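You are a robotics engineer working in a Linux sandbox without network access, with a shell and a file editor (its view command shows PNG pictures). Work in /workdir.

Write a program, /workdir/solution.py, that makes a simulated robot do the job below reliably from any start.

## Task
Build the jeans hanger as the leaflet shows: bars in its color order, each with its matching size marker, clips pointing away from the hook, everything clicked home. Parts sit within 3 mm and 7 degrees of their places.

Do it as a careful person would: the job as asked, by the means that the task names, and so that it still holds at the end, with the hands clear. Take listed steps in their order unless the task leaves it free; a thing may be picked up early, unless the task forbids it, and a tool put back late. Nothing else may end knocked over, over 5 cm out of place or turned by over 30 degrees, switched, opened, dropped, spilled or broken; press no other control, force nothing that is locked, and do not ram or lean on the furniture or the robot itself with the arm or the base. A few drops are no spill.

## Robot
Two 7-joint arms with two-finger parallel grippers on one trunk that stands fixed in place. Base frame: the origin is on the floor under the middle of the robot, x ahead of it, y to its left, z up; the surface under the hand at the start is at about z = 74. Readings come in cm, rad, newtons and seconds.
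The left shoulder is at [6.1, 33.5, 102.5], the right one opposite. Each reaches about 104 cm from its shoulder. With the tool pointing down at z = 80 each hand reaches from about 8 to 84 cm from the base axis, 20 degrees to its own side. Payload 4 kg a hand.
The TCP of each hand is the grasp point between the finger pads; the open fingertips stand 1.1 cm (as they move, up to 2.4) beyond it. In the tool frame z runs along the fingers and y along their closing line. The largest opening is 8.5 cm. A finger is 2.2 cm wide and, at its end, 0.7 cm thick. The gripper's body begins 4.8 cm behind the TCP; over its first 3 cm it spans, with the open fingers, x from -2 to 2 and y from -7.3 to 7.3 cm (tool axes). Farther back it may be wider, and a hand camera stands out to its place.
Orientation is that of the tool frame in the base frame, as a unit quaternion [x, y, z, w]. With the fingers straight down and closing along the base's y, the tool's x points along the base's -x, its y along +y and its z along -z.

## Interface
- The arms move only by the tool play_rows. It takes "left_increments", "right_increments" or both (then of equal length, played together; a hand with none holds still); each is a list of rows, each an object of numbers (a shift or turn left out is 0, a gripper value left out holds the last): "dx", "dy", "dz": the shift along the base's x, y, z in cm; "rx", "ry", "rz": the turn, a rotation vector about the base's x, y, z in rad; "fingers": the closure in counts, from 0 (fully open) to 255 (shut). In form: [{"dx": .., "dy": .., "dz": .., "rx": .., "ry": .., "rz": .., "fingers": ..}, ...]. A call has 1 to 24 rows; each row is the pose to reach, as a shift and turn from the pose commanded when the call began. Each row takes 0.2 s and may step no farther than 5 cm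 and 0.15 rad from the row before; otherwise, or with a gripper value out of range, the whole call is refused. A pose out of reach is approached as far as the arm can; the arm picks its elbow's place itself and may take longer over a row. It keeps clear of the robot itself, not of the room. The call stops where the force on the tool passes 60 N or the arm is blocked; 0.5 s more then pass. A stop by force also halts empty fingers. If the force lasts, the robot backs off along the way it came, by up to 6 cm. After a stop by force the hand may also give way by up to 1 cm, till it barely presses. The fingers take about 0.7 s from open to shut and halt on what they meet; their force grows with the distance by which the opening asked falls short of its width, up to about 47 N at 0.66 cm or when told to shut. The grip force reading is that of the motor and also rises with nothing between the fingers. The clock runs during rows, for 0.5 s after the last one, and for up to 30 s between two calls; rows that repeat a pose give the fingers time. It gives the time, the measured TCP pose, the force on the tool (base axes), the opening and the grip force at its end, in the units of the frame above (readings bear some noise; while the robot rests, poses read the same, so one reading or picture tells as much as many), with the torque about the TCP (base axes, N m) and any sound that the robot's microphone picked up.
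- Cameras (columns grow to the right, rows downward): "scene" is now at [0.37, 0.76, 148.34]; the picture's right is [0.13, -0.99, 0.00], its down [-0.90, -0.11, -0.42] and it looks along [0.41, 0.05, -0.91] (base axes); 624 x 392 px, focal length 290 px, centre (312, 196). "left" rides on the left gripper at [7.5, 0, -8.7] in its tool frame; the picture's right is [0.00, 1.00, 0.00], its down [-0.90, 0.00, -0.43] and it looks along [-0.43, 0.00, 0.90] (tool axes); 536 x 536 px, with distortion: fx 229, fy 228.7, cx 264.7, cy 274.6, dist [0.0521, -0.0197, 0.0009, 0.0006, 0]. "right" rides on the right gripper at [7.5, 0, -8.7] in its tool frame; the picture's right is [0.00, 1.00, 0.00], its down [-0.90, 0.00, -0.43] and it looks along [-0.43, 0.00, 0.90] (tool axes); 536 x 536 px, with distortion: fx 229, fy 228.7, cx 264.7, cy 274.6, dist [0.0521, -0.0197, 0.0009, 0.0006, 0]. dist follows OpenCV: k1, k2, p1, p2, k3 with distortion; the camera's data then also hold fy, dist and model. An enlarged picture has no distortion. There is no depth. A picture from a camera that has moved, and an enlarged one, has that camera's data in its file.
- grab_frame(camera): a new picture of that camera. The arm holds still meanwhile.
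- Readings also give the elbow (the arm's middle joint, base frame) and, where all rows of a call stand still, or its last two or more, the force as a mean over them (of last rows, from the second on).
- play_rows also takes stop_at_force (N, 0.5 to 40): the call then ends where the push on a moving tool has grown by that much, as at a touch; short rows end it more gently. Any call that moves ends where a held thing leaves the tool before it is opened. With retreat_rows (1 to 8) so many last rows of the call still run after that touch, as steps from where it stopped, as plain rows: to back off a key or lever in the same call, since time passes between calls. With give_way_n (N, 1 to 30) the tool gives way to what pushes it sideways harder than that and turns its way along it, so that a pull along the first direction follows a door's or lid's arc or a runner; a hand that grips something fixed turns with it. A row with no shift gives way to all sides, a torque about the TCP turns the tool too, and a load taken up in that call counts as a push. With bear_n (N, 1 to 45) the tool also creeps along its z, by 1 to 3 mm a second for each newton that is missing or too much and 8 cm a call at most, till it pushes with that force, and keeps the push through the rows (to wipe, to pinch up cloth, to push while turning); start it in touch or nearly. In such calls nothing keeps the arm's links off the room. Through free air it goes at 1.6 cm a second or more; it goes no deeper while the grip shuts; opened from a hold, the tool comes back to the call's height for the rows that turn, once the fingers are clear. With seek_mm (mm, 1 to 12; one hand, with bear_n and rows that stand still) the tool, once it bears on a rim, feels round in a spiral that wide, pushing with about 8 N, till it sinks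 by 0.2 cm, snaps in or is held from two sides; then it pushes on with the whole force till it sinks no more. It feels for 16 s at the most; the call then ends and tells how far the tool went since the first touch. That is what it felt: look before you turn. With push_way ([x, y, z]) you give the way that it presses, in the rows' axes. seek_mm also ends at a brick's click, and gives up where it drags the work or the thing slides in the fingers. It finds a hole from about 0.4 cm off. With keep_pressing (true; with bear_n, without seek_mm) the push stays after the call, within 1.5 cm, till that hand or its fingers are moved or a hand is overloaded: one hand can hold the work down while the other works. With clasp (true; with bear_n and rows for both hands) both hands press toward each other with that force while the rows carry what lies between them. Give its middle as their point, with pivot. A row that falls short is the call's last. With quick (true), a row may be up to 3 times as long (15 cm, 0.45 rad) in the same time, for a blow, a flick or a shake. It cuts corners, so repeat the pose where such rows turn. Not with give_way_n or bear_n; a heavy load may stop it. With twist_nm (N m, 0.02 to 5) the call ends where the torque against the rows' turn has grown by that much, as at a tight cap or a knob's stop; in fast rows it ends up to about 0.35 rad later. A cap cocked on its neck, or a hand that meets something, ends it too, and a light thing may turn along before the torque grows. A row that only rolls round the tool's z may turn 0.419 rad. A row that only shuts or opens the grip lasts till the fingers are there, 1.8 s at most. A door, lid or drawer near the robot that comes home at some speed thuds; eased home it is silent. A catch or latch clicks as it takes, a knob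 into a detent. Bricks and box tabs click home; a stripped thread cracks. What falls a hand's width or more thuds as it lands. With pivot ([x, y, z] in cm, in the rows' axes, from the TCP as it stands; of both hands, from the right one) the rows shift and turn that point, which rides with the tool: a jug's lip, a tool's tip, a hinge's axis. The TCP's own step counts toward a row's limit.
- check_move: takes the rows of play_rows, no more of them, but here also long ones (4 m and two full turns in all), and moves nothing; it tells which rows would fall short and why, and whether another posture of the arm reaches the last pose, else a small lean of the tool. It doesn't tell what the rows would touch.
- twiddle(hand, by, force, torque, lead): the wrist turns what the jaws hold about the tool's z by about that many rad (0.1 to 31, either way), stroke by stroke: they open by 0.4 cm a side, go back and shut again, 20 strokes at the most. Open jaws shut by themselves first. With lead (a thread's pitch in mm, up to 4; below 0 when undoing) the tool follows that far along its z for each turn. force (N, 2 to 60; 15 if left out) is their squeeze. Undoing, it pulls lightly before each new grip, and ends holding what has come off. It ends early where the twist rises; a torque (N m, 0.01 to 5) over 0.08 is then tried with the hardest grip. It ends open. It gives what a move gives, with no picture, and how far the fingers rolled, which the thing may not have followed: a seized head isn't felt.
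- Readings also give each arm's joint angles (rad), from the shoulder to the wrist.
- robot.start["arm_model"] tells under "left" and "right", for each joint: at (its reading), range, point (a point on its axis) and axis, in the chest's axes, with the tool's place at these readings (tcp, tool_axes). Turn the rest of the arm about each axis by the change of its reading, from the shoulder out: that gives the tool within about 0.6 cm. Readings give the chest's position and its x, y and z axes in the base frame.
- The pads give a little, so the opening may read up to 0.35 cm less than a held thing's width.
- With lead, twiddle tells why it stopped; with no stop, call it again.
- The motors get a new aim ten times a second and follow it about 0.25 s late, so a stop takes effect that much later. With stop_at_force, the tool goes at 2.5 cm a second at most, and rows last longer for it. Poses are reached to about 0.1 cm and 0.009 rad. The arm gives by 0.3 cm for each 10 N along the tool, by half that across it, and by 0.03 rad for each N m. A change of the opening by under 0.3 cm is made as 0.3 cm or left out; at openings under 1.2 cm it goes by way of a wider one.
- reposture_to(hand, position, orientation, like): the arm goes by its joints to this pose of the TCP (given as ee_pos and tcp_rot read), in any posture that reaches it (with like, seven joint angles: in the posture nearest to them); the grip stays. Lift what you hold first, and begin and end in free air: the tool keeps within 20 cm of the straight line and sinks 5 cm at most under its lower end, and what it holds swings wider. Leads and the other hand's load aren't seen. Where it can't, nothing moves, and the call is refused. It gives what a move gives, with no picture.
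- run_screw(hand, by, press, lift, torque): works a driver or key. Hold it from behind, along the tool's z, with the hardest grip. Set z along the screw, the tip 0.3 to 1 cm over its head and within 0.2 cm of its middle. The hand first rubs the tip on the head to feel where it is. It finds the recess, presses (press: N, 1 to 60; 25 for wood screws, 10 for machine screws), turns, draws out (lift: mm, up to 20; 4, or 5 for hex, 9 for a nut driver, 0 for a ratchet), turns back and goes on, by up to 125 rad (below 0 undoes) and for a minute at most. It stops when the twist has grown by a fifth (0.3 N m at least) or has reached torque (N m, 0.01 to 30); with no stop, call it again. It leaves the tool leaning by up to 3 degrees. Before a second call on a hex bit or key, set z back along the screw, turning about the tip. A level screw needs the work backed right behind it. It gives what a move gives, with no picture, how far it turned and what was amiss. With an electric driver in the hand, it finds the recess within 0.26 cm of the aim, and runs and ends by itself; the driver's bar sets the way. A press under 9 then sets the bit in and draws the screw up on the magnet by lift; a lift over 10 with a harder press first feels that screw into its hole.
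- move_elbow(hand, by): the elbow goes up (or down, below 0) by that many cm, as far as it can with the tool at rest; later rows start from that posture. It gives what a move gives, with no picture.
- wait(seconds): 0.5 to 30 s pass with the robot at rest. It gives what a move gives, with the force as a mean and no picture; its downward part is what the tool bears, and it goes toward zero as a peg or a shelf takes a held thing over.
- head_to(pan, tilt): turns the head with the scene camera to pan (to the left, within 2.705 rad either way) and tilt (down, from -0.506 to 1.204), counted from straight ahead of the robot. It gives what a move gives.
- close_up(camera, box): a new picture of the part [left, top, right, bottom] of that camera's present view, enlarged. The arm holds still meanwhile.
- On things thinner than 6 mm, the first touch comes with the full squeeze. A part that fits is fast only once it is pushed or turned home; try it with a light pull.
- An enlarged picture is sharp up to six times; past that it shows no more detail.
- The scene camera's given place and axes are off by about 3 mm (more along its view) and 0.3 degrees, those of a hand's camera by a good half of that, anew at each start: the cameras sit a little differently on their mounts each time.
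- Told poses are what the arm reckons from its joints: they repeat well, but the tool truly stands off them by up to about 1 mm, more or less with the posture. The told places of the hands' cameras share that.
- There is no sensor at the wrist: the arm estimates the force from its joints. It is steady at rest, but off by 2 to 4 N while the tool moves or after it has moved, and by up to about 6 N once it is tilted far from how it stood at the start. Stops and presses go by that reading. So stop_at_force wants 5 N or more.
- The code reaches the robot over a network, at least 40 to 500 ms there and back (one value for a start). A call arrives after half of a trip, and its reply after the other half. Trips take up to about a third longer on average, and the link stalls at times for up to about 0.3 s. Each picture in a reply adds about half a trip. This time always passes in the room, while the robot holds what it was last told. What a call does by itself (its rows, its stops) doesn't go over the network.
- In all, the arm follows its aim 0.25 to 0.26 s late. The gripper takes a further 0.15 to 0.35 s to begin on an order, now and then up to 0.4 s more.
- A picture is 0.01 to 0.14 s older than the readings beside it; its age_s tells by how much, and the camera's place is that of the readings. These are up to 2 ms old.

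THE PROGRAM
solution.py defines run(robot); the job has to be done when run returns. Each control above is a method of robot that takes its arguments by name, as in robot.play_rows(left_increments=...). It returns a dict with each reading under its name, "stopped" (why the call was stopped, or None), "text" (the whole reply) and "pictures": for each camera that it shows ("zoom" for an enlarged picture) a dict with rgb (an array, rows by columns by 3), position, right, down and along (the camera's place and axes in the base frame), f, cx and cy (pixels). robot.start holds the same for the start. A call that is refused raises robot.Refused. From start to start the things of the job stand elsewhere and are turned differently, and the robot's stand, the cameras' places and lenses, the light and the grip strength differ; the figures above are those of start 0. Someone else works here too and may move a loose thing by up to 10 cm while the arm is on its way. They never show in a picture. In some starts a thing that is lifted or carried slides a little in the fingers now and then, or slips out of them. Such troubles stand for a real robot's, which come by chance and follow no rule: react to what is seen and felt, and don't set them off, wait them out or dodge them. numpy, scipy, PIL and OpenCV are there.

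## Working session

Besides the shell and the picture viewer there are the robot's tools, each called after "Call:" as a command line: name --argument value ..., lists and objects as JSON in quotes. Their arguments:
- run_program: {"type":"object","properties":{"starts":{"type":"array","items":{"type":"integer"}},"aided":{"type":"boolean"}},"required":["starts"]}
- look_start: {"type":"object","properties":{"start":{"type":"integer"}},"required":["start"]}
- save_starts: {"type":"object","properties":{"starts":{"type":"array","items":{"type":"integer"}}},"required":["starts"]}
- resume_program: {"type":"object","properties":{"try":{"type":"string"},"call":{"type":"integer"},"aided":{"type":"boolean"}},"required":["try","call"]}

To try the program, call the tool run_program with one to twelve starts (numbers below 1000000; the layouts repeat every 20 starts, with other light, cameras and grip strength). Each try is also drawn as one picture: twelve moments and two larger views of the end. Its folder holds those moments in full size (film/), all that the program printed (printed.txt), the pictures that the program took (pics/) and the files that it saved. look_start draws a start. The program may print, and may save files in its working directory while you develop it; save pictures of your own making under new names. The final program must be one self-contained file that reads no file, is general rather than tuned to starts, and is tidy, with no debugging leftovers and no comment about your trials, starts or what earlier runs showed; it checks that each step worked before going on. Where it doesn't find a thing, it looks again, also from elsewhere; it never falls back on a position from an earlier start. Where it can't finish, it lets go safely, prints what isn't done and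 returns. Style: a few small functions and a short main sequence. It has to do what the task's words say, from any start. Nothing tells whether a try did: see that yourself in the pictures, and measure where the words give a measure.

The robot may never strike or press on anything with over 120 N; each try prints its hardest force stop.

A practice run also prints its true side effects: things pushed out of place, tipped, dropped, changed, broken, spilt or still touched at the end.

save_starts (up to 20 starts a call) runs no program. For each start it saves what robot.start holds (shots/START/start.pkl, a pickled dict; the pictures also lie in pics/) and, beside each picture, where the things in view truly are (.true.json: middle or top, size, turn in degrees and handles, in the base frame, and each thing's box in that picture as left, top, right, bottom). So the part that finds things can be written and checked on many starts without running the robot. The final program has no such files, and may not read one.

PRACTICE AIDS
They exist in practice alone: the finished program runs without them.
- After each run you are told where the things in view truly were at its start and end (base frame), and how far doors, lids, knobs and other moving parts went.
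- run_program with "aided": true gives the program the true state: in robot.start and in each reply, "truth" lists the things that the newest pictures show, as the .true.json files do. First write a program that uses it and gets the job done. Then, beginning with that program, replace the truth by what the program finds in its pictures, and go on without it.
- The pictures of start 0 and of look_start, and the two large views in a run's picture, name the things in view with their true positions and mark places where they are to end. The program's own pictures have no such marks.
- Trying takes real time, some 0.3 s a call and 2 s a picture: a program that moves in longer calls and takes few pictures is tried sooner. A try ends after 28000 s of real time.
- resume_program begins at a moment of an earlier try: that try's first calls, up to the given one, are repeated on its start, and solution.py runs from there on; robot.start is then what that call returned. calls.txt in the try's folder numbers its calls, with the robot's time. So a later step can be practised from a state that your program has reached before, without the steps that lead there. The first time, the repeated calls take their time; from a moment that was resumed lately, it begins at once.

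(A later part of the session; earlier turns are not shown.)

```bash
cd /workdir; cat src/a_geometry.py src/b_camera.py src/c_parts.py
```

```text
import collections
import contextlib
import functools
import itertools

import cv2
import numpy as np
from scipy.sparse.csgraph import connected_components
from scipy.spatial import cKDTree
from scipy.spatial.transform import Rotation

X, Y, Z = np.eye(3)


# ---------------------------------------------------------------- poses (4 x 4 matrices, cm and rad)

def pose(position=(0, 0, 0), turn=(0, 0, 0)):
    matrix = np.eye(4)
    turn = np.asarray(turn, float)
    matrix[:3, :3] = turn if turn.ndim == 2 else cv2.Rodrigues(turn)[0]
    matrix[:3, 3] = position
    return matrix


def inverse(matrix):
    return pose(-matrix[:3, 3] @ matrix[:3, :3], matrix[:3, :3].T)


def apply(matrix, points):
    return np.asarray(points) @ matrix[:3, :3].T + matrix[:3, 3]


def turn_between(start, end):
    return Rotation.from_matrix(end[:3, :3] @ start[:3, :3].T).as_rotvec()


def nudged(matrix, shift=(0, 0, 0), turn=(0, 0, 0), about=None):
    """The pose turned about a point (its own origin if none is given) and shifted, in the outer axes."""
    about = matrix[:3, 3] if about is None else about
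    return pose(about + shift, turn) @ pose(-about) @ matrix


def unit(vectors):
    return vectors / np.maximum(np.linalg.norm(vectors, axis=-1, keepdims=True), 1e-9)


# ---------------------------------------------------------------- shapes

NOTHING = np.zeros((0, 8, 3))
FACES = np.array([[0, 1, 2], [4, 5, 6], [0, 1, 5], [1, 2, 6], [2, 3, 7], [3, 0, 4]])
EDGES = np.array([[i + a, (i + 1) % 4 + a, a // 4, 2 + i] for a in (0, 4) for i in range(4)]
                 + [[i, i + 4, 2 + i, 2 + (i - 1) % 4] for i in range(4)])


def prism(outline, low, high, axis=2):
    """The eight corners of a four-sided outline drawn out along an axis."""
    return np.vstack([np.insert(np.array(outline, float), axis, level, axis=1) for level in (low, high)])


def box(x0, x1, y0, y1, z0, z1):
    return prism([(x0, y0), (x1, y0), (x1, y1), (x0, y1)], z0, z1)


def planes_of(blocks):
    a, b, c = (blocks[:, FACES[:, i]] for i in range(3))
    normals = unit(np.cross(b - a, c - a))
    normals *= np.sign(np.sum(normals * (a - blocks.mean(1, keepdims=True)), -1, keepdims=True))
    return normals, np.sum(normals * a, -1)


def depth_outside(planes, points):
    """For each point and block, about how far the point lies outside it (below 0: inside)."""
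    normals, offsets = planes
    return ((points @ normals.reshape(-1, 3).T).reshape(len(points), -1, 6) - offsets).max(2)


def ray_blocked(planes, points, ends):
    normals, offsets = planes
    flat, shape = normals.reshape(-1, 3).T, (len(points), -1, 6)
    room = offsets - (points @ flat).reshape(shape)
    speed = ((ends - points) @ flat).reshape(shape)
    when = room / np.where(np.abs(speed) < 1e-9, 1e-9, speed)
    enter = np.where(speed <= -1e-9, when, 0).max(2)
    return (np.maximum(enter, 0) < np.where(speed > -1e-9, when, 1).min(2)).any(1)


class Shape:
    """A rigid body made of convex blocks, with points along its outer edges."""

    def __init__(self, blocks, spacing, bevel=0.0, only=lambda x, y, z: True):
        self.blocks, self.bevel = np.array(blocks), bevel
        self.planes = planes_of(self.blocks)
        self.corners = self.blocks.reshape(-1, 3)
        self.middle = (self.corners.min(0) + self.corners.max(0)) / 2
        samples = []
        for block, normals in zip(self.blocks, self.planes[0]):
            for i, j, first, second in EDGES:
                count = max(1, round(np.linalg.norm(block[j] - block[i]) / spacing))
                samples += [np.r_[block[i] + t * (block[j] - block[i]), normals[first], normals[second]]
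                            for t in (np.arange(count) + 0.5) / count]
        samples = np.array(samples)
        points, first, second = samples[:, :3], samples[:, 3:6], samples[:, 6:9]
        outer = np.all([depth_outside(self.planes, points + 0.02 * (a * first + b * second)).min(1) > 0
                        for a, b in ((1, 1), (1, -1), (-1, 1))], axis=0) & only(*points.T)
        self.points, self.first, self.second = points[outer], first[outer], second[outer]


# ---------------------------------------------------------------- pictures, and fitting shapes to them

# Colours as log(red / green) and log(blue / green).
PALETTE = {"board": (0.2, -0.29), "grey": (0.01, -0.04), "pink": (0.37, 0.08), "purple": (0.27, 0.45),
           "teal": (-0.62, -0.07), "yellow": (0.17, -0.78), "blue": (-0.35, 0.3), "red": (1.0, -0.1),
           "orange": (0.65, -0.8), "green": (-0.6, -0.6)}


def ramp(values, low, high):
    return np.clip((values - low) / (high - low), 0, 1)


def sample(image, pixels, border=cv2.BORDER_REPLICATE):
    pixels = np.float32(pixels)
    return cv2.remap(image, pixels[..., 0], pixels[..., 1], cv2.INTER_LINEAR, borderMode=border)


def filled(size, outlines):
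    mask = np.zeros(size, np.uint8)
    for corners in outlines:
        cv2.fillConvexPoly(mask, cv2.convexHull(np.int32(np.round(corners * 8))), 1, shift=3)
    return mask


class View:
    """An undistorted picture. `mount` corrects the told camera pose and is shared by a camera's views."""

    def __init__(self, picture, mount):
        self.rgb, self.mount = np.ascontiguousarray(picture["rgb"]), mount
        axes = np.column_stack([picture[k] for k in ("right", "down", "along")])
        self.told = pose(picture["position"], Rotation.from_matrix(axes).as_matrix())
        self.f, self.centre = picture["f"], np.array([picture["cx"], picture["cy"]]) - 0.5
        self.size = np.array(self.rgb.shape[1::-1])
        self.tone = cv2.GaussianBlur(np.sqrt(self.rgb.astype(np.float32) / 255 + 0.01), (0, 0), 0.8)
        self.screens = NOTHING

    @property
    def pose(self):
        return self.told @ self.mount

    def pixels(self, points):
        local = apply(inverse(self.pose), points)
        return self.centre + self.f * local[..., :2] / np.maximum(local[..., 2:], 0.5)

    def on_level(self, points, height):
        """Where the lines of sight through these points meet a level plane."""
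        eye = self.pose[:3, 3]
        return eye + (points - eye) * (height - eye[2]) / (points - eye)[..., 2:]

    def scale(self, point):
        """Pixels per cm at that point."""
        return self.f / max(apply(inverse(self.pose), point)[2], 0.5)

    def holds(self, pixels, margin=3):
        return np.all((pixels >= margin) & (pixels < self.size - margin - 1), axis=-1)

    def outline(self, blocks):
        return filled(self.size[::-1], self.pixels(blocks))

    def edges(self):
        """The direction across each sharp edge, as given by `doubled`, and zero elsewhere."""
        slopes = np.stack([cv2.Sobel(self.tone, -1, *axis, scale=0.25) for axis in ((1, 0), (0, 1))], -1)
        slope = np.take_along_axis(slopes, np.linalg.norm(slopes, axis=-1).argmax(2)[..., None, None], 2)[:, :, 0]
        crest = cv2.Canny(*np.int16(1e4 * np.moveaxis(slope, -1, 0)), 100, 160, L2gradient=True) > 0
        return np.float32(doubled(slope) * (crest * ramp(np.linalg.norm(slope, axis=-1), 0, 0.035))[..., None])

    def colours(self):
        """For each colour, how much each pixel looks like it (0 to 1). The hand's own pixels look like none."""
        free = 1 - self.outline(self.screens)
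        rgb = cv2.GaussianBlur(self.rgb.astype(np.float32), (0, 0), 0.8) + 8
        hue, light = np.log(rgb[..., ::2] / rgb[..., 1:2]), rgb.max(2)
        palette = np.float32(list(PALETTE.values()))
        cast = hue[::6, ::6, None] - palette[:2]
        ground = (np.linalg.norm(cast, axis=-1) < 0.16) & (free & (light > light.mean() / 2))[::6, ::6, None].astype(bool)
        hue -= np.median(np.vstack([cast[ground], np.zeros((50, 2))]), 0)
        light /= np.percentile(np.r_[light[::6, ::6][ground.any(2)], light.mean()], 60)
        distance = np.sum((hue[..., None, :] - palette) ** 2, -1)
        distance[..., 0] += 0.12 * ramp(light, 1.2, 1.4)
        weights = np.exp((distance.min(-1, keepdims=True) - distance) / 0.03)
        hues = dict(zip(PALETTE, np.moveaxis(weights / weights.sum(-1, keepdims=True), -1, 0)))
        looks = {name: look * ramp(light, 0.15, 0.3) for name, look in hues.items()}
        looks["white"] = hues["grey"] * ramp(light, 0.55, 0.8)
        looks["black"] = ramp(light, 0.85, 0.3) * (1 - (1 - hues["grey"]) * ramp(light, 0.25, 0.45))
        return {name: np.float32(look * free) for name, look in looks.items()}


def doubled(directions):
    """Unit directions in the picture with their angles doubled, so that opposite ones are alike."""
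    x, y = np.moveaxis(unit(directions), -1, 0)
    return np.stack([x * x - y * y, 2 * x * y], -1)


def seen_edges(view, shape, place, others):
    """The shape's edge points that the view shows: places, directions, outward sides and which are outlines."""
    eye = apply(inverse(place), view.pose[:3, 3])
    sight = unit(eye - shape.points)
    facing = np.array([np.sum(sight * shape.first, 1), np.sum(sight * shape.second, 1)])
    out, along = shape.first + shape.second, np.cross(shape.first, shape.second)
    across = unit(np.cross(along, sight))
    across *= np.sign(np.sum(across * out, 1, keepdims=True) + 1e-9)
    rim = facing.min(0) < 0.04
    corner = out / (1 + np.sum(shape.first * shape.second, 1, keepdims=True))
    points = apply(place, shape.points + shape.bevel * (np.where(rim[:, None], across, unit(out)) - corner))
    keep = np.flatnonzero((facing.max(0) > 0.04) & view.holds(view.pixels(points)))
    for blocks in (apply(place, shape.blocks), view.screens, *others):
        if len(keep) and len(blocks):
            starts = apply(place, shape.points[keep] + 0.01 * out[keep])
            keep = keep[~ray_blocked(planes_of(blocks), starts, view.pose[:3, 3])]
    return points[keep], along[keep] @ place[:3, :3].T, across[keep] @ place[:3, :3].T, rim[keep]


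def find_edges(image, pixels, normals, span):
    """Searches across predicted edges for the image's own: their offsets in pixels and their contrasts.

    In an image of one channel only edges count that fall along the normal."""
    steps = np.arange(-span - 2, span + 3)
    line = pixels[:, None] + steps[:, None] * normals[:, None]
    sideways = normals[:, None, ::-1] * (1.5, -1.5)
    profile = sum(sample(image, line + k * sideways) for k in (-1, 0, 1)) / 3
    fall = profile[:, :-2] - profile[:, 2:]
    slope = np.linalg.norm(fall, axis=2) if image.ndim == 3 else np.maximum(fall, 0) / 3
    before, here, after = slope[:, :-2], slope[:, 1:-1], slope[:, 2:]
    merit = np.where((here >= before) & (here > after), np.sqrt(here), 0) * np.exp(-(steps[2:-2] / span) ** 2)
    pick = np.arange(len(pixels)), merit.argmax(1)
    bend = np.minimum(before[pick] - 2 * here[pick] + after[pick], -1e-6)
    offset = steps[2:-2][pick[1]] + np.clip(0.5 * (before[pick] - after[pick]) / bend, -0.5, 0.5)
    return offset, np.where(merit[pick] > 0, here[pick], 0)


def edge_terms(view, shape, place, reach, colour, others):
    """Per edge point: how its misfit changes with the pose, the misfit in cm, a weight, and whether it fits.

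    With a colour only the outline of that colour is sought."""
    points, along, across, rim = seen_edges(view, shape, place, others)
    if len(points) < 10:
        return np.zeros((1, 6)), np.zeros(1), np.zeros(1), np.zeros(1, bool)
    pixels, scale = view.pixels(points), view.scale(points.mean(0))
    normals = unit(view.pixels(points + 0.01 * along) - pixels)[:, ::-1] * (1, -1)
    slopes = np.stack([np.sum((view.pixels(points + 0.01 * e) - pixels) * normals, 1) for e in (X, Y, Z)], 1)
    outward = np.sign(np.sum(slopes * across, 1, keepdims=True))
    normals, slopes = normals * outward, slopes * outward * 100 / scale
    span = max(2, round(reach * scale))
    offset, contrast = find_edges(view.colours[colour] if colour else view.tone, pixels, normals, span)
    weight = ramp(contrast, 0.012, 0.07) * np.where(rim, 1, 0 if colour else 0.5)
    weight /= (1 + (offset / ((0.7 if colour else 0.4) * span)) ** 2) * (0.05 ** 2 + (1.5 / scale) ** 2)
    fits = (np.abs(offset) < 0.5 + 0.03 * scale) & (contrast > 0.015)
    return np.hstack([slopes, np.cross(points - apply(place, shape.middle), slopes)]), offset / scale, weight, fits


Fit = collections.namedtuple("Fit", "place share merit")
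NO_FIT = Fit(np.eye(4), 0, -np.inf)


def fit(views, shape, place, colour=None, slack=(1, 1, 0.5, 0.3, 0.3, 0.3), others=(), widest=0.7, axes=np.eye(3)):
    """Moves a shape onto its edges in the views, first onto the outline of its colour if one is given.

    `slack` is how far the guess may be off along and about the `axes` (cm, rad). Gives the pose, the share of the
    edges that fit, and a merit that grows with their number."""
    guess, basis = place, np.kron(np.eye(2), axes)
    stiffness = basis / np.square(slack) @ basis.T
    for reach in (0.7, 0.5, 0.35, 0.25, 0.2, 0.15, 0.1, 0.08, 0.06):
        if reach > widest:
            continue
        terms = [edge_terms(view, shape, place, reach, colour if reach > 0.2 else None, others) for view in views]
        slopes, offsets, weights, fits = map(np.concatenate, zip(*terms))
        middle = apply(place, shape.middle)
        drift = np.r_[middle - apply(guess, shape.middle), turn_between(guess, place)]
        damping = np.diag([30, 30, 300, 300, 300, 100]) * (reach > 0.4)
        step = np.linalg.solve(stiffness + damping + slopes.T @ (slopes * weights[:, None]),
                               slopes.T @ (weights * offsets) - stiffness @ drift)
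        place = nudged(place, step[:3], step[3:], middle)
    return Fit(place, fits.mean(), np.sum(fits - 0.55))


def best_fit(views, shape, guesses, enough=0.9, **options):
    """The best fit from several guesses; the later ones are only tried while none is good enough."""
    best = NO_FIT
    for guess in guesses:
        best = max(best, fit(views, shape, guess, **options), key=lambda result: result.merit)
        if best.share >= enough:
            break
    return best


def around(place, distance):
    return [place] + [nudged(place, distance * np.array([np.cos(a), np.sin(a), 0])) for a in np.arange(8) * np.pi * 0.75]


# ---------------------------------------------------------------- the kit
# Each part's axes are those it has in the built hanger: x away from the hook, y along the bars, z up from its foot.

POCKETS = -7.15 + 7.5 * np.arange(4)
COLLARS = (1.22, 7.23, 9.67)
CLIP_SEAT = 8.45


def mirrored(blocks):
    return blocks + [block * (1, -1, 1) for block in blocks]


def frame_blocks():
    ends = np.r_[-9.15, np.add.outer(POCKETS, (-0.65, 0.65)).ravel(), 17.35]
    side = [box(-17.35, -13.15, 1.15, 2.2, 0.4, 1.6), box(-17.35, -16.5, 0.37, 1.15, 0.4, 1.6),
            prism([(-14.95, 2.2), (-13.15, 2.2), (-9.15, 12.8), (-10.9, 12.8)], 0, 1.6),
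            prism([(-10.9, 12.8), (-9.15, 12.8), (-9.15, 14.7), (-10.15, 14.7)], 0, 1.6),
            box(-9.15, 17.35, 14.05, 14.7, 0, 1.6), box(-9.15, 17.35, 12.8, 14.05, 0, 0.8)]
    side += [box(a, b, 12.8, 14.05, 0.8, 1.6) for a, b in ends.reshape(-1, 2)]
    return mirrored(side) + [box(-17.35, -13.15, -2.2, 2.2, 0, 0.4), box(-14, -13.15, -1.15, 1.15, 0.4, 1.6),
                             box(-17.35, -16.5, -0.37, 0.37, 0.4, 0.8)]


def saddle_blocks(half, top):
    return [box(-half, -0.65, -1, 1, 0, 1.6), box(0.65, half, -1, 1, 0, 1.6), box(-half, half, -1, 1, 1.6, top)]


def wire_blocks():
    path = np.array([(-1.2, 0), (-3.1, 0), (-3.9, 1.5), (-4.9, 2.5), (-6.15, 2.8), (-7.4, 2.5), (-8.45, 1.65),
                     (-9, 0.5), (-9, -0.8), (-8.4, -1.95), (-7.35, -2.7), (-6.5, -2.8)])
    sides = 0.18 * unit(np.diff(path, axis=0))[:, ::-1] * (1, -1)
    return [prism([a + s, b + s, b - s, a - s], 0.65, 1.0) for a, b, s in zip(path, path[1:], sides)]


Grip = collections.namedtuple("Grip", "across spot width")


class Kind(Shape):
    """A kind of part.

    `rests` are the ways it can lie other than upright, `grips` the closing lines, pad places and widths by which it
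    can be held (the first seats it), `drop` is how far it sinks past the rim of its seat, `thin` are blocks that only
    take up room, and `printed` are points of its printed patch."""

    def __init__(self, name, blocks, spacing, bevel, grips=(), drop=0, rests=(), twofold=False, thin=(), printed=()):
        super().__init__(blocks, spacing, bevel)
        self.name, self.grips, self.drop, self.printed = name, [Grip(*grip) for grip in grips], drop, np.array(printed)
        self.rests = [pose(turn=np.radians(turn)) for turn in [(0, 0, 0), *rests]]
        self.flips = [np.eye(4), pose(turn=np.pi * Z)][:1 + twofold]
        self.cloud = Shape([*blocks, *thin], 0.5).points
        self.length = np.ptp(self.corners, axis=0).max()

    def lying(self, attitude, spot, level):
        """The pose in this attitude with the part's middle over the spot and its lowest corner on the level."""
        middle, lowest = apply(attitude, self.middle), apply(attitude, self.corners)[:, 2].min()
        return nudged(attitude, (spot[0] - middle[0], spot[1] - middle[1], level - lowest))

    def can_rest(self, place):
        return any((rest @ flip)[2, :3] @ place[2, :3] > 0.9 for rest in self.rests for flip in self.flips)

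    def settled(self, place):
        """The pose turned onto the side that is nearest to lying flat, and the angle of that turn."""
        up = max([*place[:3, :3].T, *-place[:3, :3].T], key=lambda axis: axis[2])
        angle = np.arccos(min(up[2], 1))
        return nudged(place, turn=angle * unit(np.cross(up, Z)), about=apply(place, self.middle)), angle


FRAME = Kind("frame", frame_blocks(), 0.2, 0.05)
HOOK = Kind("hook", [box(-1.2, 1.2, -1.1, 1.1, 0.1, 2.2), box(-6.45, -5.55, -3.25, -2.35, 0.3, 1.2)], 0.1, 0.01,
            grips=[(Y, (0, 0, 2.0), 2.2)], drop=1.1, thin=wire_blocks())
BAR = Kind("bar", [box(-0.6, 0.6, -14, 14, 0, 1.2)]
           + mirrored([box(-0.76, 0.76, y - 0.14, y + 0.14, 0, 1.4) for y in COLLARS]), 0.15, 0.12,
           grips=[(X, (0, 3.2, 1.0), 1.2)], drop=0.8, twofold=True)
CLIP = Kind("clip", saddle_blocks(1.2, 2.4) + [prism([(1.2, 0), (4.6, 0), (4.6, 0.77), (1.2, 0.47)], -1, 1, 1),
                                               prism([(1.2, 1.84), (4.6, 0.87), (4.6, 1.39), (1.2, 2.4)], -1, 1, 1)],
            0.12, 0.08, grips=[(X, (1.7, 0, 1.15), 5.8), (X, (1.7, 0, 1.5), 5.8), (Z, (0.3, 0, 1.2), 2.4),
                               (Y, (0.4, 0, 1.4), 2.0), (Y, (2.5, 0, 1.2), 2.0)],
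            drop=1.8, rests=[(90, 0, 0), (-90, 0, 0), (0, 180, 0), (0, 163, 0), (0, -90, 0)])
MARKER = Kind("marker", saddle_blocks(1.15, 2.2), 0.1, 0.08,
              grips=[(X, (0, 0, 1.15), 2.3), (X, (0, 0, 1.5), 2.3), (Y, (0, 0, 1.4), 2.0), (Z, (0, 0, 1.1), 2.2)],
              drop=1.8, rests=[(90, 0, 0), (0, 90, 0), (180, 0, 0)], twofold=True,
              printed=[(x / 10, y / 10, 2.2) for x in range(-5, 6) for y in range(-5, 6)])
```

```bash
cd /workdir; cat src/d_arm.py src/h_move.py src/i_build.py
```

```text
# ---------------------------------------------------------------- cameras and arms

WIDE_OPEN = 8.5
DOWN = np.diag([-1.0, 1.0, -1.0])
WRIST = np.array([0, 0, -31.0])
WRIST_BLOCKS = np.array([box(-5.3, 4.5, -4.5, 4.5, -36, -8.5), box(4.5, 9.8, -2.5, 2.5, -14, -7.8), box(4.5, 7.7, -4.5, 4.5, -17, -14)])


def tool_pose(position, yaw, lean=(0, 0, 0)):
    """The tool pointing down, turned by yaw and then leaning about a level axis."""
    return pose(position, lean) @ pose(turn=yaw * Z) @ pose(turn=DOWN)


def yaw_and_lean(tool):
    axis = np.cross(-Z, tool[:3, 2])
    lean = unit(axis) * np.arctan2(np.linalg.norm(axis), -tool[2, 2])
    upright = pose(turn=-lean) @ tool
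    return np.arctan2(-upright[1, 0], -upright[0, 0]), lean


def wrapped(angle):
    return (angle + np.pi) % (2 * np.pi) - np.pi


def fingertip(gap):
    """How far the fingertips stand beyond the TCP."""
    return np.sqrt(5.75 ** 2 - (gap / 2 - 0.57) ** 2) - 3.32


def closure(gap):
    return float(np.interp(gap, [0, 1.11, 2.51, 4.51, 5.83, 8.53], [255, 220, 180, 120, 80, 0]))


def hand_blocks(gap):
    """The pads, fingers and palm in the tool's axes."""
    tip, y = fingertip(gap), gap / 2
    finger = [box(-1.15, 1.15, y - 0.03, y + 0.78, tip - 3.8, tip + 0.03),
              prism([(y, tip - 0.5), (y + 1.45, tip - 0.5), (y + 1.9, tip - 3.8), (y, tip - 3.8)], -0.8, 0.8, 0),
              prism([(y - 0.1, tip - 3.7), (y + 3.3, tip - 3.7), (7.3, -8), (0.5, -8)], -2, 2, 0)]
    return np.array(mirrored(finger) + [box(-2, 2, -4, 4, -9, -4.7)])


def pad_outline(gap):
    """The edges of the finger pads that the hand's camera sees against the table."""
    tip, side = fingertip(gap) - 0.08, gap / 2

    def clear(x, y, z):
        inner = np.abs(y) < side + 0.01
        return (z > tip - 0.6) & ~(inner & (x > 0.89)) | inner & (x < -1.09) & (z > tip - 2.5)

    return Shape(mirrored([box(-1.1, 0.9, side, side + 0.75, tip - 3.75, tip)]), 0.05, only=clear)


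class Camera:
    def __init__(self, robot, name, picture, carrier=np.eye(4)):
        self.robot, self.name, self.mount = robot, name, np.eye(4)
        self.whole = View(picture, self.mount)
        self.offset = inverse(carrier) @ self.whole.told

    def close_up(self, points=None, carrier=np.eye(4)):
        """An enlarged picture of the part of the view that holds these points."""
        size = self.whole.size
        low, high = np.zeros(2), size
        if points is not None:
            self.whole.told = carrier @ self.offset
            pixels = np.clip(self.whole.pixels(np.reshape(points, (-1, 3))), 0, size)
            half = size * np.clip(np.max(np.ptp(pixels, axis=0) / size), 1 / 6, 1) / 2
            middle = np.clip((pixels.min(0) + pixels.max(0)) / 2, half, size - half)
            low, high = middle - half, middle + half
        reply = self.robot.close_up(camera=self.name, box=[int(round(edge)) for edge in (*low, *high)])
        return View(reply["pictures"]["zoom"], self.mount)

    def correct(self, view, seen, true):
        """Corrects the mount by a thing that the view shows at another pose than its true one."""
        self.mount[:] = inverse(view.told) @ true @ inverse(seen) @ view.pose


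class Arm:
    """`aim` is the commanded pose, `part` what the hand holds and `hold` that part's pose in the tool's axes."""

    def __init__(self, robot, side):
        self.robot, self.side, self.sign = robot, side, 1 if side == "left" else -1
        self.shoulder = np.add(robot.start["chest position"], robot.start["arm_model"][side]["point"][1])
        self.read(robot.start)
        self.aim, self.clicked, self.parked = self.pose, False, False
        self.part, self.hold = None, None
        self.camera = Camera(robot, side, robot.start["pictures"][side], self.pose)

    def read(self, reply):
        turn = Rotation.from_quat(reply[self.side + "_tcp_rot"]).as_matrix()
        self.pose = pose(reply[self.side + "_ee_pos"], turn)
        self.gap, self.push = reply[self.side + "_finger_gap"], reply[self.side + "_force"][2]
        self.roll = -self.sign * reply[self.side + "_joint angles"][6]

    def look(self, points=None):
        view = self.camera.close_up(points, self.pose)
        view.screens = apply(self.pose, hand_blocks(self.gap))
        return view

    def rows(self, poses, **more):
        steps = [np.r_[p[:3, 3] - self.aim[:3, 3], turn_between(self.aim, p)].tolist() for p in poses]
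        rows = [dict(zip(("dx", "dy", "dz", "rx", "ry", "rz"), step), **more) for step in steps]
        return {self.side + "_increments": rows}

    def play(self, poses, gap=None, **options):
        """Plays the poses as rows and tells whether they all ran."""
        fingers = {} if gap is None else {"fingers": closure(gap)}
        for first in range(0, len(poses), 20):
            batch = poses[first:first + 20]
            reply = self.robot.play_rows(**self.rows(batch, **fingers), **options)
            self.read(reply)
            note('played', self, reply, options)
            self.clicked |= "snap" in reply["text"]
            self.aim = self.pose if reply["stopped"] or "bear_n" in options else batch[-1]
            if reply["stopped"]:
                return False
        return True

    def heading(self, tool):
        reach = apply(tool, WRIST) - self.shoulder
        return np.arctan2(reach[1], reach[0])

    def twist(self, tool):
        """How far the wrist is rolled from the middle of its range in this pose."""
        return wrapped(yaw_and_lean(tool)[0] - self.heading(tool) - np.pi)

    def path(self, goals, step=4.5, turn=0.135):
        """Poses from the commanded one through the goals, turning the way that the wrist's range allows."""
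        start, poses = self.aim, []
        twist = self.roll + wrapped(self.twist(start) - self.roll)
        for goal in goals:
            (yaw, lean), (last_yaw, last_lean) = yaw_and_lean(start), yaw_and_lean(goal)
            spin = wrapped(last_yaw - yaw)
            if abs(spin) > 0.3:
                spin = wrapped(self.heading(goal) - self.heading(start)) + self.twist(goal) - twist
            shift, tilt = goal[:3, 3] - start[:3, 3], last_lean - lean
            count = int(max(np.linalg.norm(shift) / step, np.hypot(spin, np.linalg.norm(tilt)) / turn)) + 1
            poses += [tool_pose(start[:3, 3] + t * shift, yaw + t * spin, lean + t * tilt)
                      for t in np.arange(1, count + 1) / count]
            start, twist = goal, twist + spin - wrapped(self.heading(goal) - self.heading(start))
        return poses

    def move(self, *goals, gap=None, step=4.5, **options):
        """A move through free air; tells whether the last goal was reached."""
        ran = self.play(self.path(goals, step), gap, **options)
        miss = np.linalg.norm(self.pose[:3, 3] - self.aim[:3, 3]) + 15 * np.linalg.norm(turn_between(self.aim, self.pose))
        if miss > 0.4:
            self.aim = self.pose
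        return ran and miss < 2

    def settle(self, goal):
        """Corrects the commanded pose until the measured one is at the goal."""
        for _ in range(6):
            shift, turn = goal[:3, 3] - self.pose[:3, 3], turn_between(self.pose, goal)
            if np.linalg.norm(shift * (1, 1, 0.3)) < 0.04 and np.linalg.norm(turn) < 0.004:
                break
            self.play([nudged(self.aim, 0.7 * shift, 0.7 * turn)])
        note('settled', _, shift, turn)

    def lower(self, depth, force, step=0.3):
        """Goes straight down till the hand meets something, and tells whether it went all the way."""
        drops = np.linspace(0, depth, int(abs(depth) / step) + 2)[1:]
        return self.play([nudged(self.aim, -drop * Z) for drop in drops], stop_at_force=force)

    def bear(self, force, **options):
        self.play([self.aim] * (1 if options else 8), bear_n=force, push_way=[0, 0, -1], **options)

    def span(self, tool):
        return np.linalg.norm(apply(tool, WRIST) - self.shoulder)

    def in_range(self, tool):
        return 27 < self.span(tool) < 70 and abs(self.twist(tool)) < 2.55

    def effort(self, tool):
        """A small cost for a rolled wrist, for reaching across the body and for changing arms."""
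        return 0.1 * abs(self.twist(tool)) + 0.02 * max(0, -self.sign * tool[1, 3]) + 0.3 * self.parked

    def reaches(self, *goals):
        """Asks the robot whether the arm gets through these poses."""
        return "every row is in reach" in self.robot.check_move(**self.rows(self.path(goals, 40, 0.7)))["text"]

    def grip(self, gap):
        self.play([self.aim], gap)

    def calibrate(self):
        """Finds where the camera sits on the hand from the pads' edges, and tells whether it did."""
        view = self.camera.close_up(apply(self.pose, box(-2, 2, -self.gap / 2 - 1.5, self.gap / 2 + 1.5, -2, 3)), self.pose)
        guesses = [nudged(self.pose, 0.3 * way) for way in (0 * X, X, -X, Y, -Y, Z, -Z)]
        found = best_fit([view], pad_outline(self.gap), guesses, 0.97, slack=(0.3, 0.3, 0.3, 1e-3, 1e-3, 1e-3), widest=0.5)
        note(self.side, 'calibrate', found.share, (inverse(self.pose) @ found.place)[:3, 3])
        if found.share > 0.85:
            self.camera.correct(view, found.place, self.pose)
        return found.share > 0.85


# ---------------------------------------------------------------- getting about, and looking round

def raised(tool, height):
    return nudged(tool, max(0, height - tool[2, 3]) * Z)


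def routes(bench, start, goal):
    """Ways between two poses, the low and direct ones first: each goes up, across and down."""
    for height in bench.level + np.array([7, 14, 24]):
        first, last = raised(start, height), raised(goal, height)
        middle = np.array([WORK_MIDDLE[0] - 5, (first[1, 3] + last[1, 3]) / 2, max(first[2, 3], last[2, 3])])
        for via in ([], [pose(first[:3, 3], last[:3, :3])], [pose(last[:3, 3], first[:3, :3])],
                    [pose(middle, first[:3, :3]), pose(middle, last[:3, :3])]):
            yield [first, *via, last, goal]


def steer(bench, arm, goal, gap=None):
    """Moves a hand and what it holds over the parts and round whatever stands."""
    room, standing, gaps = Room(bench), cKDTree(bench.standing), {round(arm.gap, 1), round(gap or arm.gap, 1)}

    def margin(tool):
        load = standing.query(apply(tool @ arm.hold, arm.part.kind.cloud))[0].min() - 1 if arm.part else 1
        return min(arm.span(tool) - 25, 72 - arm.span(tool), room.clearance(tool, *gaps, low=False), load)

    def merit(route):
        return min(map(margin, arm.path(route, 2, 0.1)))

    needed = min(margin(arm.aim), margin(goal)) - 0.1
    route = next((route for route in routes(bench, arm.aim, goal) if merit(route) >= needed), None)
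    arm.parked = False
    if not arm.move(*(route or max(routes(bench, arm.aim, goal), key=merit)), gap=gap, step=3.5):
        check_held(arm)
        raise Trouble(f"the {arm.side} arm was stopped on its way")


def check_held(arm):
    if arm.part and arm.gap < min(grip.width for grip in arm.part.kind.grips) - 0.5:
        name, arm.part = arm.part.name, None
        raise Trouble(f"the {name} slipped out of the fingers")


def park(bench, but=None):
    """Takes the arms out of the way and out of the scene camera's view."""
    for arm in bench.arms[::-1]:
        if arm is not but and not arm.parked:
            steer(bench, arm, tool_pose((22, arm.sign * 66, TABLE + 26), arm.sign * 0.75 * np.pi))
            arm.parked = True


def travel(bench, arm, goal, gap=None):
    park(bench, but=arm)
    steer(bench, arm, goal, gap)


def lookouts(bench):
    """Gives the scene camera's way of taking pictures, and then a hand camera's from one place after another."""
    park(bench)
    yield bench.scene.close_up
    for arm, (x, y, lean) in itertools.product(bench.arms[::-1], ((48, 8, 0.7), (34, 8, 0), (34, 42, 0), (50, 35, 0.7))):
        travel(bench, arm, tool_pose((x, arm.sign * y, TABLE + 26), np.pi, -lean * Y), WIDE_OPEN)
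        yield arm.look


def first_found(bench, name, finder):
    """What the finder makes of the first lookout from which it sees anything."""
    for look in lookouts(bench):
        found = finder(look)
        if found is not None:
            return found
    raise Trouble(f"the {name} can't be made out")


def find_parts(bench):
    """Finds the frame and all loose parts afresh."""
    bench.set_frame(first_found(bench, "frame", functools.partial(find_frame, bench)))
    for part in bench.loose():
        part.place = None
    for look in lookouts(bench):
        whole = look(WORK_AREA)
        for part in bench.loose():
            if part.place is None:
                search(bench, part, whole, look)
        if bench.in_sight() == bench.loose():
            return


def look_round(bench, arm):
    """Looks over this arm's side of the table, calibrates its camera and measures the frame with it.

    Gives the points of whatever stands there, and the frame's pose or None."""
    (x, y, _), yaw, views = bench.frame.middle, arm.sign * np.pi / 2, []
    outlook = tool_pose((x + 5, y + 24 * arm.sign - 10, TABLE + 32), yaw, -0.4 * Y)
    for shift in ((0, 0, 0), (0, -5 * arm.sign, 0), (-4.5, 0, -2)):
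        travel(bench, arm, nudged(outlook, shift), WIDE_OPEN)
        views.append(arm.look())
    for shift in (-9, -5, -13):
        travel(bench, arm, tool_pose((x, y + shift * arm.sign, bench.level + 13), yaw), 6)
        if arm.calibrate():
            break
    travel(bench, arm, tool_pose((x, y - 2, bench.level + 15), yaw), WIDE_OPEN)
    frame = find_frame(bench, arm.look)
    return standing_points(views, TABLE + 4.5), frame


def survey(bench):
    """Learns the table: the frame, the board, whatever stands around, and where the cameras truly sit."""
    park(bench)
    bench.robot.head_to(pan=0, tilt=0.89)
    bench.scene = Camera(bench.robot, "scene", bench.robot.grab_frame(camera="scene")["pictures"]["scene"])
    bench.set_frame(first_found(bench, "frame", functools.partial(find_frame, bench)))
    find_surfaces(bench)
    points, frames = zip(*(look_round(bench, arm) for arm in bench.arms))
    frames = [place for place in frames if place is not None]
    if not frames:
        raise Trouble("the hands' cameras don't see the frame")
    bench.standing, bench.level = columns_under(np.vstack(points), TABLE), np.mean([place[2, 3] for place in frames])
    bench.set_frame(frames[-1])
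    park(bench)
    seen = find_frame(bench, bench.scene.close_up)
    if seen is not None and np.linalg.norm((seen - bench.frame.place)[:3, 3]) < 2:
        bench.scene.correct(bench.scene.whole, seen, bench.frame.place)
        find_surfaces(bench)


def colour_order(bench):
    """Reads the bars' order off the leaflet that stands behind the frame."""
    offset = bench.standing - bench.frame.middle
    sheet = bench.standing[(offset[:, 0] > 0) & (np.abs(offset[:, 1]) < 26) & (offset[:, 2] < 14)]
    if not len(sheet):
        raise Trouble("no leaflet stands behind the frame")
    spot = np.array([np.percentile(sheet[:, 0], 15), np.median(sheet[:, 1]), TABLE + 9])
    return first_found(bench, "leaflet", lambda look: read_leaflet(look(spot + box(0, 0, -24, 24, -10, 10)), spot))


# ---------------------------------------------------------------- taking parts and putting them down

def best_plan(bench, parts, seat, direct):
    """The best of the plans for these parts that the robot can reach, or None."""
    for plan in plans_for(bench, parts, seat, direct):
        park(bench, but=plan.grasp.arm)
        if plan.grasp.arm.reaches(*(nudged(tool, up * Z) for tool in (plan.grasp.tool, plan.goal) for up in (6, 0, 6))):
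            return plan
    return None


def look_at(bench, arm, part):
    """Measures a loose part and its neighbours from the hand."""
    spot, half = part.middle, part.kind.length / 2 + 5
    view = arm.look(spot + box(-half, half, -half, half, 0, 0))
    place, trust = examine(bench, part, view, spot, 2)
    note('look', part, place, trust, view)
    if trust < 1.1:
        raise Trouble(f"the {part.name} isn't where it was")
    part.place = place
    for other in bench.in_sight():
        if other is not part and np.linalg.norm(other.middle - spot) < half + 2:
            found = fit([view], other.kind, other.place, slack=(0.5, 0.5, 0.1, 0.03, 0.03, 0.1), widest=0.5)
            other.place = found.place if found.share > 0.75 else other.place


def approach(bench, plan, seat, direct):
    """Hovers over the planned grasp, looks at the part and plans anew from what it sees."""
    for _ in range(2):
        last = plan.grasp
        travel(bench, last.arm, nudged(last.tool, 6 * Z), last.opening)
        look_at(bench, last.arm, plan.part)
        plan = best_plan(bench, [plan.part], seat, direct)
        if plan is None or np.linalg.norm(turn_between(last.tool, plan.grasp.tool)) < 0.5:
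            break
    return plan


def take(bench, part, grasp):
    """Grips the part and lifts it."""
    arm = grasp.arm
    travel(bench, arm, nudged(grasp.tool, 5 * Z), grasp.opening)
    arm.move(nudged(grasp.tool, 3 * Z))
    if not arm.lower(3, 8, 0.45) and arm.pose[2, 3] > grasp.tool[2, 3] + 0.3:
        raise Trouble(f"the fingers met something beside the {part.name}")
    arm.grip(0)
    if not -0.4 < arm.gap - grasp.width < 0.2:
        arm.grip(grasp.opening)
        raise Trouble(f"the fingers missed the {part.name}")
    arm.part, arm.hold = part, inverse(arm.pose) @ part.place
    arm.hold[1, 3] = (inverse(grasp.tool) @ part.place)[1, 3]
    part.place = None
    arm.move(nudged(arm.aim, 5 * Z), step=2)
    check_held(arm)


def let_go(bench, arm, height):
    """Lowers the held part till it rests or the TCP is at this height, opens the fingers and rises."""
    part, kind = arm.part, arm.part.kind
    if not arm.lower(arm.aim[2, 3] - height, 6):
        arm.move(nudged(arm.aim, 0.1 * Z))
    resting = kind.settled(arm.pose @ arm.hold)[0]
    part.place, arm.part = kind.lying(resting, apply(resting, kind.middle), bench.level), None
    arm.grip(min(arm.gap + 1.2, WIDE_OPEN))
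    arm.move(nudged(arm.aim, 5 * Z), step=1.5)


def put_down(bench, arm, goal):
    travel(bench, arm, nudged(goal, 5 * Z))
    arm.move(nudged(goal, 2.4 * Z))
    check_held(arm)
    let_go(bench, arm, goal[2, 3])


# ---------------------------------------------------------------- seating parts

def sight_held(arm, views):
    """Measures how the part sits in the fingers, where it may have slid or turned."""
    axes, held = arm.pose[:3, :3], arm.pose @ arm.hold
    guesses = [nudged(held, 0.5 * axes @ way, turn * axes[:, 1], apply(arm.pose, 2 * Z))
               for turn in (0, 0.15, -0.15) for way in (0 * X, X, -X, Z, -Z)]
    found = best_fit(views, arm.part.kind, guesses, 0.93, slack=(0.5, 0.05, 0.5, 0.01, 0.2, 0.01), axes=axes, widest=0.5)
    note('held', arm, found, views)
    if found.share < 0.65:
        raise Trouble(f"the {arm.part.name} doesn't sit in the fingers as it should")
    arm.hold = inverse(arm.pose) @ found.place


def sight_seat(bench, arm, seat):
    """Measures the held part and its seat in the same pictures, and gives the tool's pose that seats the part."""
    kind = arm.part.kind
    views = [arm.look(), arm.look(apply(arm.pose, box(6, 13, -4, 4, 2, 5) if kind is BAR else box(-3, 5, -4.2, 4.2, 2, 5)))]
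    sight_held(arm, views if kind is BAR else views[1:])
    cover = [apply(arm.pose @ arm.hold, kind.blocks)]
    frame = best_fit(views, FRAME, around(bench.frame.place, 0.5), 0.8, slack=(1, 1, 0.1, 0.003, 0.003, 0.05),
                     others=cover + bench.blocks(bench.frame), widest=0.5)
    note('sight', arm, frame, views)
    if frame.share < 0.65:
        raise Trouble("the frame isn't where it was")
    bench.set_frame(frame.place)
    base = frame.place
    for bar in bench.parts:
        if kind is not BAR and bar.kind is BAR and bar.seat is not None and bar.seat[0, 3] == seat[0, 3]:
            found = fit(views[1:], BAR, base @ bar.seat, slack=(0.1, 0.1, 0.03, 0.001, 0.001, 0.002),
                        others=cover + bench.blocks(bar), widest=0.2)
            note('bar', found, base @ bar.seat)
            base = found.place @ inverse(bar.seat)
    return max((base @ seat @ flip @ inverse(arm.hold) for flip in kind.flips), key=lambda tool: tool[:3, 0] @ arm.pose[:3, 0])


def line_up(bench, arm, goal, seat):
    """Brings the held part just over its seat by sight, and gives the tool's pose that seats it."""
    over = (arm.part.kind.drop + 0.7) * Z
    for _ in range(3):
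        clear = arm.move(nudged(goal, over), step=1, stop_at_force=10)
        check_held(arm)
        if not clear:
            raise Trouble(f"something is in the way of the {arm.part.name}")
        last, goal = goal, sight_seat(bench, arm, seat)
        if np.abs(goal - last).max() < 0.6:
            break
    arm.move(nudged(goal, over))
    return goal


def insert(arm, goal):
    """Lowers the held part into its seat, feeling for it if it stands on the rim. Tells whether it went in."""
    drop = arm.part.kind.drop

    def is_in():
        note('height', arm, goal)
        return arm.clicked or arm.pose[2, 3] - goal[2, 3] < drop - 0.55

    arm.settle(nudged(goal, (drop + 0.25) * Z))
    arm.clicked = False
    arm.lower(drop + 0.4, 6, 0.2)
    for feel in ({}, {"seek_mm": 2.5}):
        if not is_in():
            arm.bear(10, **feel)
    if is_in() and not arm.clicked:
        arm.move(pose(arm.pose[:3, 3], goal[:3, :3]))
        arm.bear(28)
    return is_in()


def press_home(arm, kind, place):
    """Presses on a part with the shut fingertips, harder and harder till it clicks."""
    top = apply(place, (0, kind.grips[0].spot[1], kind.corners[:, 2].max()))
    arm.move(pose(top + (fingertip(0) + 1.2) * Z, arm.aim[:3, :3]))
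    arm.grip(0)
    arm.lower(2.2, 6, 0.2)
    for _ in range(20):
        if arm.clicked or arm.push > 50:
            break
        arm.move(nudged(arm.aim, -0.2 * Z))
        note('pushing', arm)
    arm.move(nudged(arm.pose, 3 * Z), step=1)


def seat_part(bench, arm, goal, seat):
    """Carries the held part over its seat and clicks it home."""
    part = arm.part
    travel(bench, arm, nudged(goal, (part.kind.drop + 2.2) * Z))
    for _ in range(4):
        goal = line_up(bench, arm, goal, seat)
        if insert(arm, goal):
            break
    else:
        raise Trouble(f"the {part.name} doesn't find its seat")
    check_held(arm)
    part.place, arm.part = arm.pose @ arm.hold, None
    arm.grip(arm.gap + 0.55)
    arm.move(nudged(arm.aim, 4 * Z), step=1)
    if not arm.clicked:
        press_home(arm, part.kind, part.place)
    note('seated', part, arm)
    if not arm.clicked:
        raise Trouble(f"the {part.name} doesn't click")
    part.seat, part.place = seat, bench.frame.place @ seat


# ---------------------------------------------------------------- the job

def carry_out(bench, plan, seat):
    """Takes the plan's part to its goal. If that fails, the part is put back where it lay, or else where it is."""
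    arm = plan.grasp.arm
    note('take', plan)
    take(bench, plan.part, plan.grasp)
    try:
        if plan.seats:
            seat_part(bench, arm, plan.goal, seat)
        else:
            put_down(bench, arm, plan.goal)
    finally:
        if arm.part:
            with contextlib.suppress(Trouble):
                put_down(bench, arm, plan.grasp.tool)
        if arm.part:
            let_go(bench, arm, plan.grasp.tool[2, 3])


def advance(bench, jobs):
    """Moves one part for these jobs: to its seat if it can, or else to a better place."""
    for parts, seat, direct in choices(bench, jobs):
        plan = best_plan(bench, parts, seat, direct)
        if plan:
            plan = approach(bench, plan, seat, direct)
            return plan and carry_out(bench, plan, seat)
    raise Trouble(f"no {jobs[0].colour} {jobs[0].kind.name} can be taken")


def complete(bench, step):
    """Does the jobs of one of the leaflet's steps. After any trouble it looks at the whole table again."""
    lost = False
    for _ in range(6 + 5 * len(step)):
        jobs = [job for job in step if all(part.seat is not job.seat for part in bench.parts)]
        if not jobs:
            return
        try:
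            if lost:
                find_parts(bench)
            lost = False
            advance(bench, jobs)
        except (Trouble, bench.robot.Refused) as trouble:
            print(f"Looking again: {trouble}.")
            lost = True
    raise Trouble(f"a {step[0].kind.name} couldn't be fitted")


def steps_of(order):
    """The leaflet's steps, each a list of the parts to fit with their seats in the frame's axes."""
    return [[Job(HOOK, "black", pose((-15.25, 0, 0.4)))],
            [Job(BAR, colour, pose((x, 0, 0.8))) for x, colour in zip(POCKETS, order)],
            [Job(CLIP, "black", pose((x, -CLIP_SEAT, 0.4))) for x in POCKETS],
            [Job(CLIP, "black", pose((x, CLIP_SEAT, 0.4))) for x in POCKETS],
            [Job(MARKER, colour, pose((x, 0, 0.4))) for x, colour in zip(POCKETS, order)]]


def run(robot):
    bench = Bench(robot)
    try:
        survey(bench)
        steps = steps_of(colour_order(bench))
        bench.parts = [Part(job.kind, job.colour) for step in steps[1:] + steps[:1] for job in step]
        find_parts(bench)
        note('surveyed', bench)
        for step in steps:
            complete(bench, step)
        print("The hanger is built.")
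    except (Trouble, robot.Refused) as trouble:
        print(f"Not finished: {trouble}. Not fitted: {', '.join(part.name for part in bench.loose()) or 'any part'}.")
    park(bench)
```

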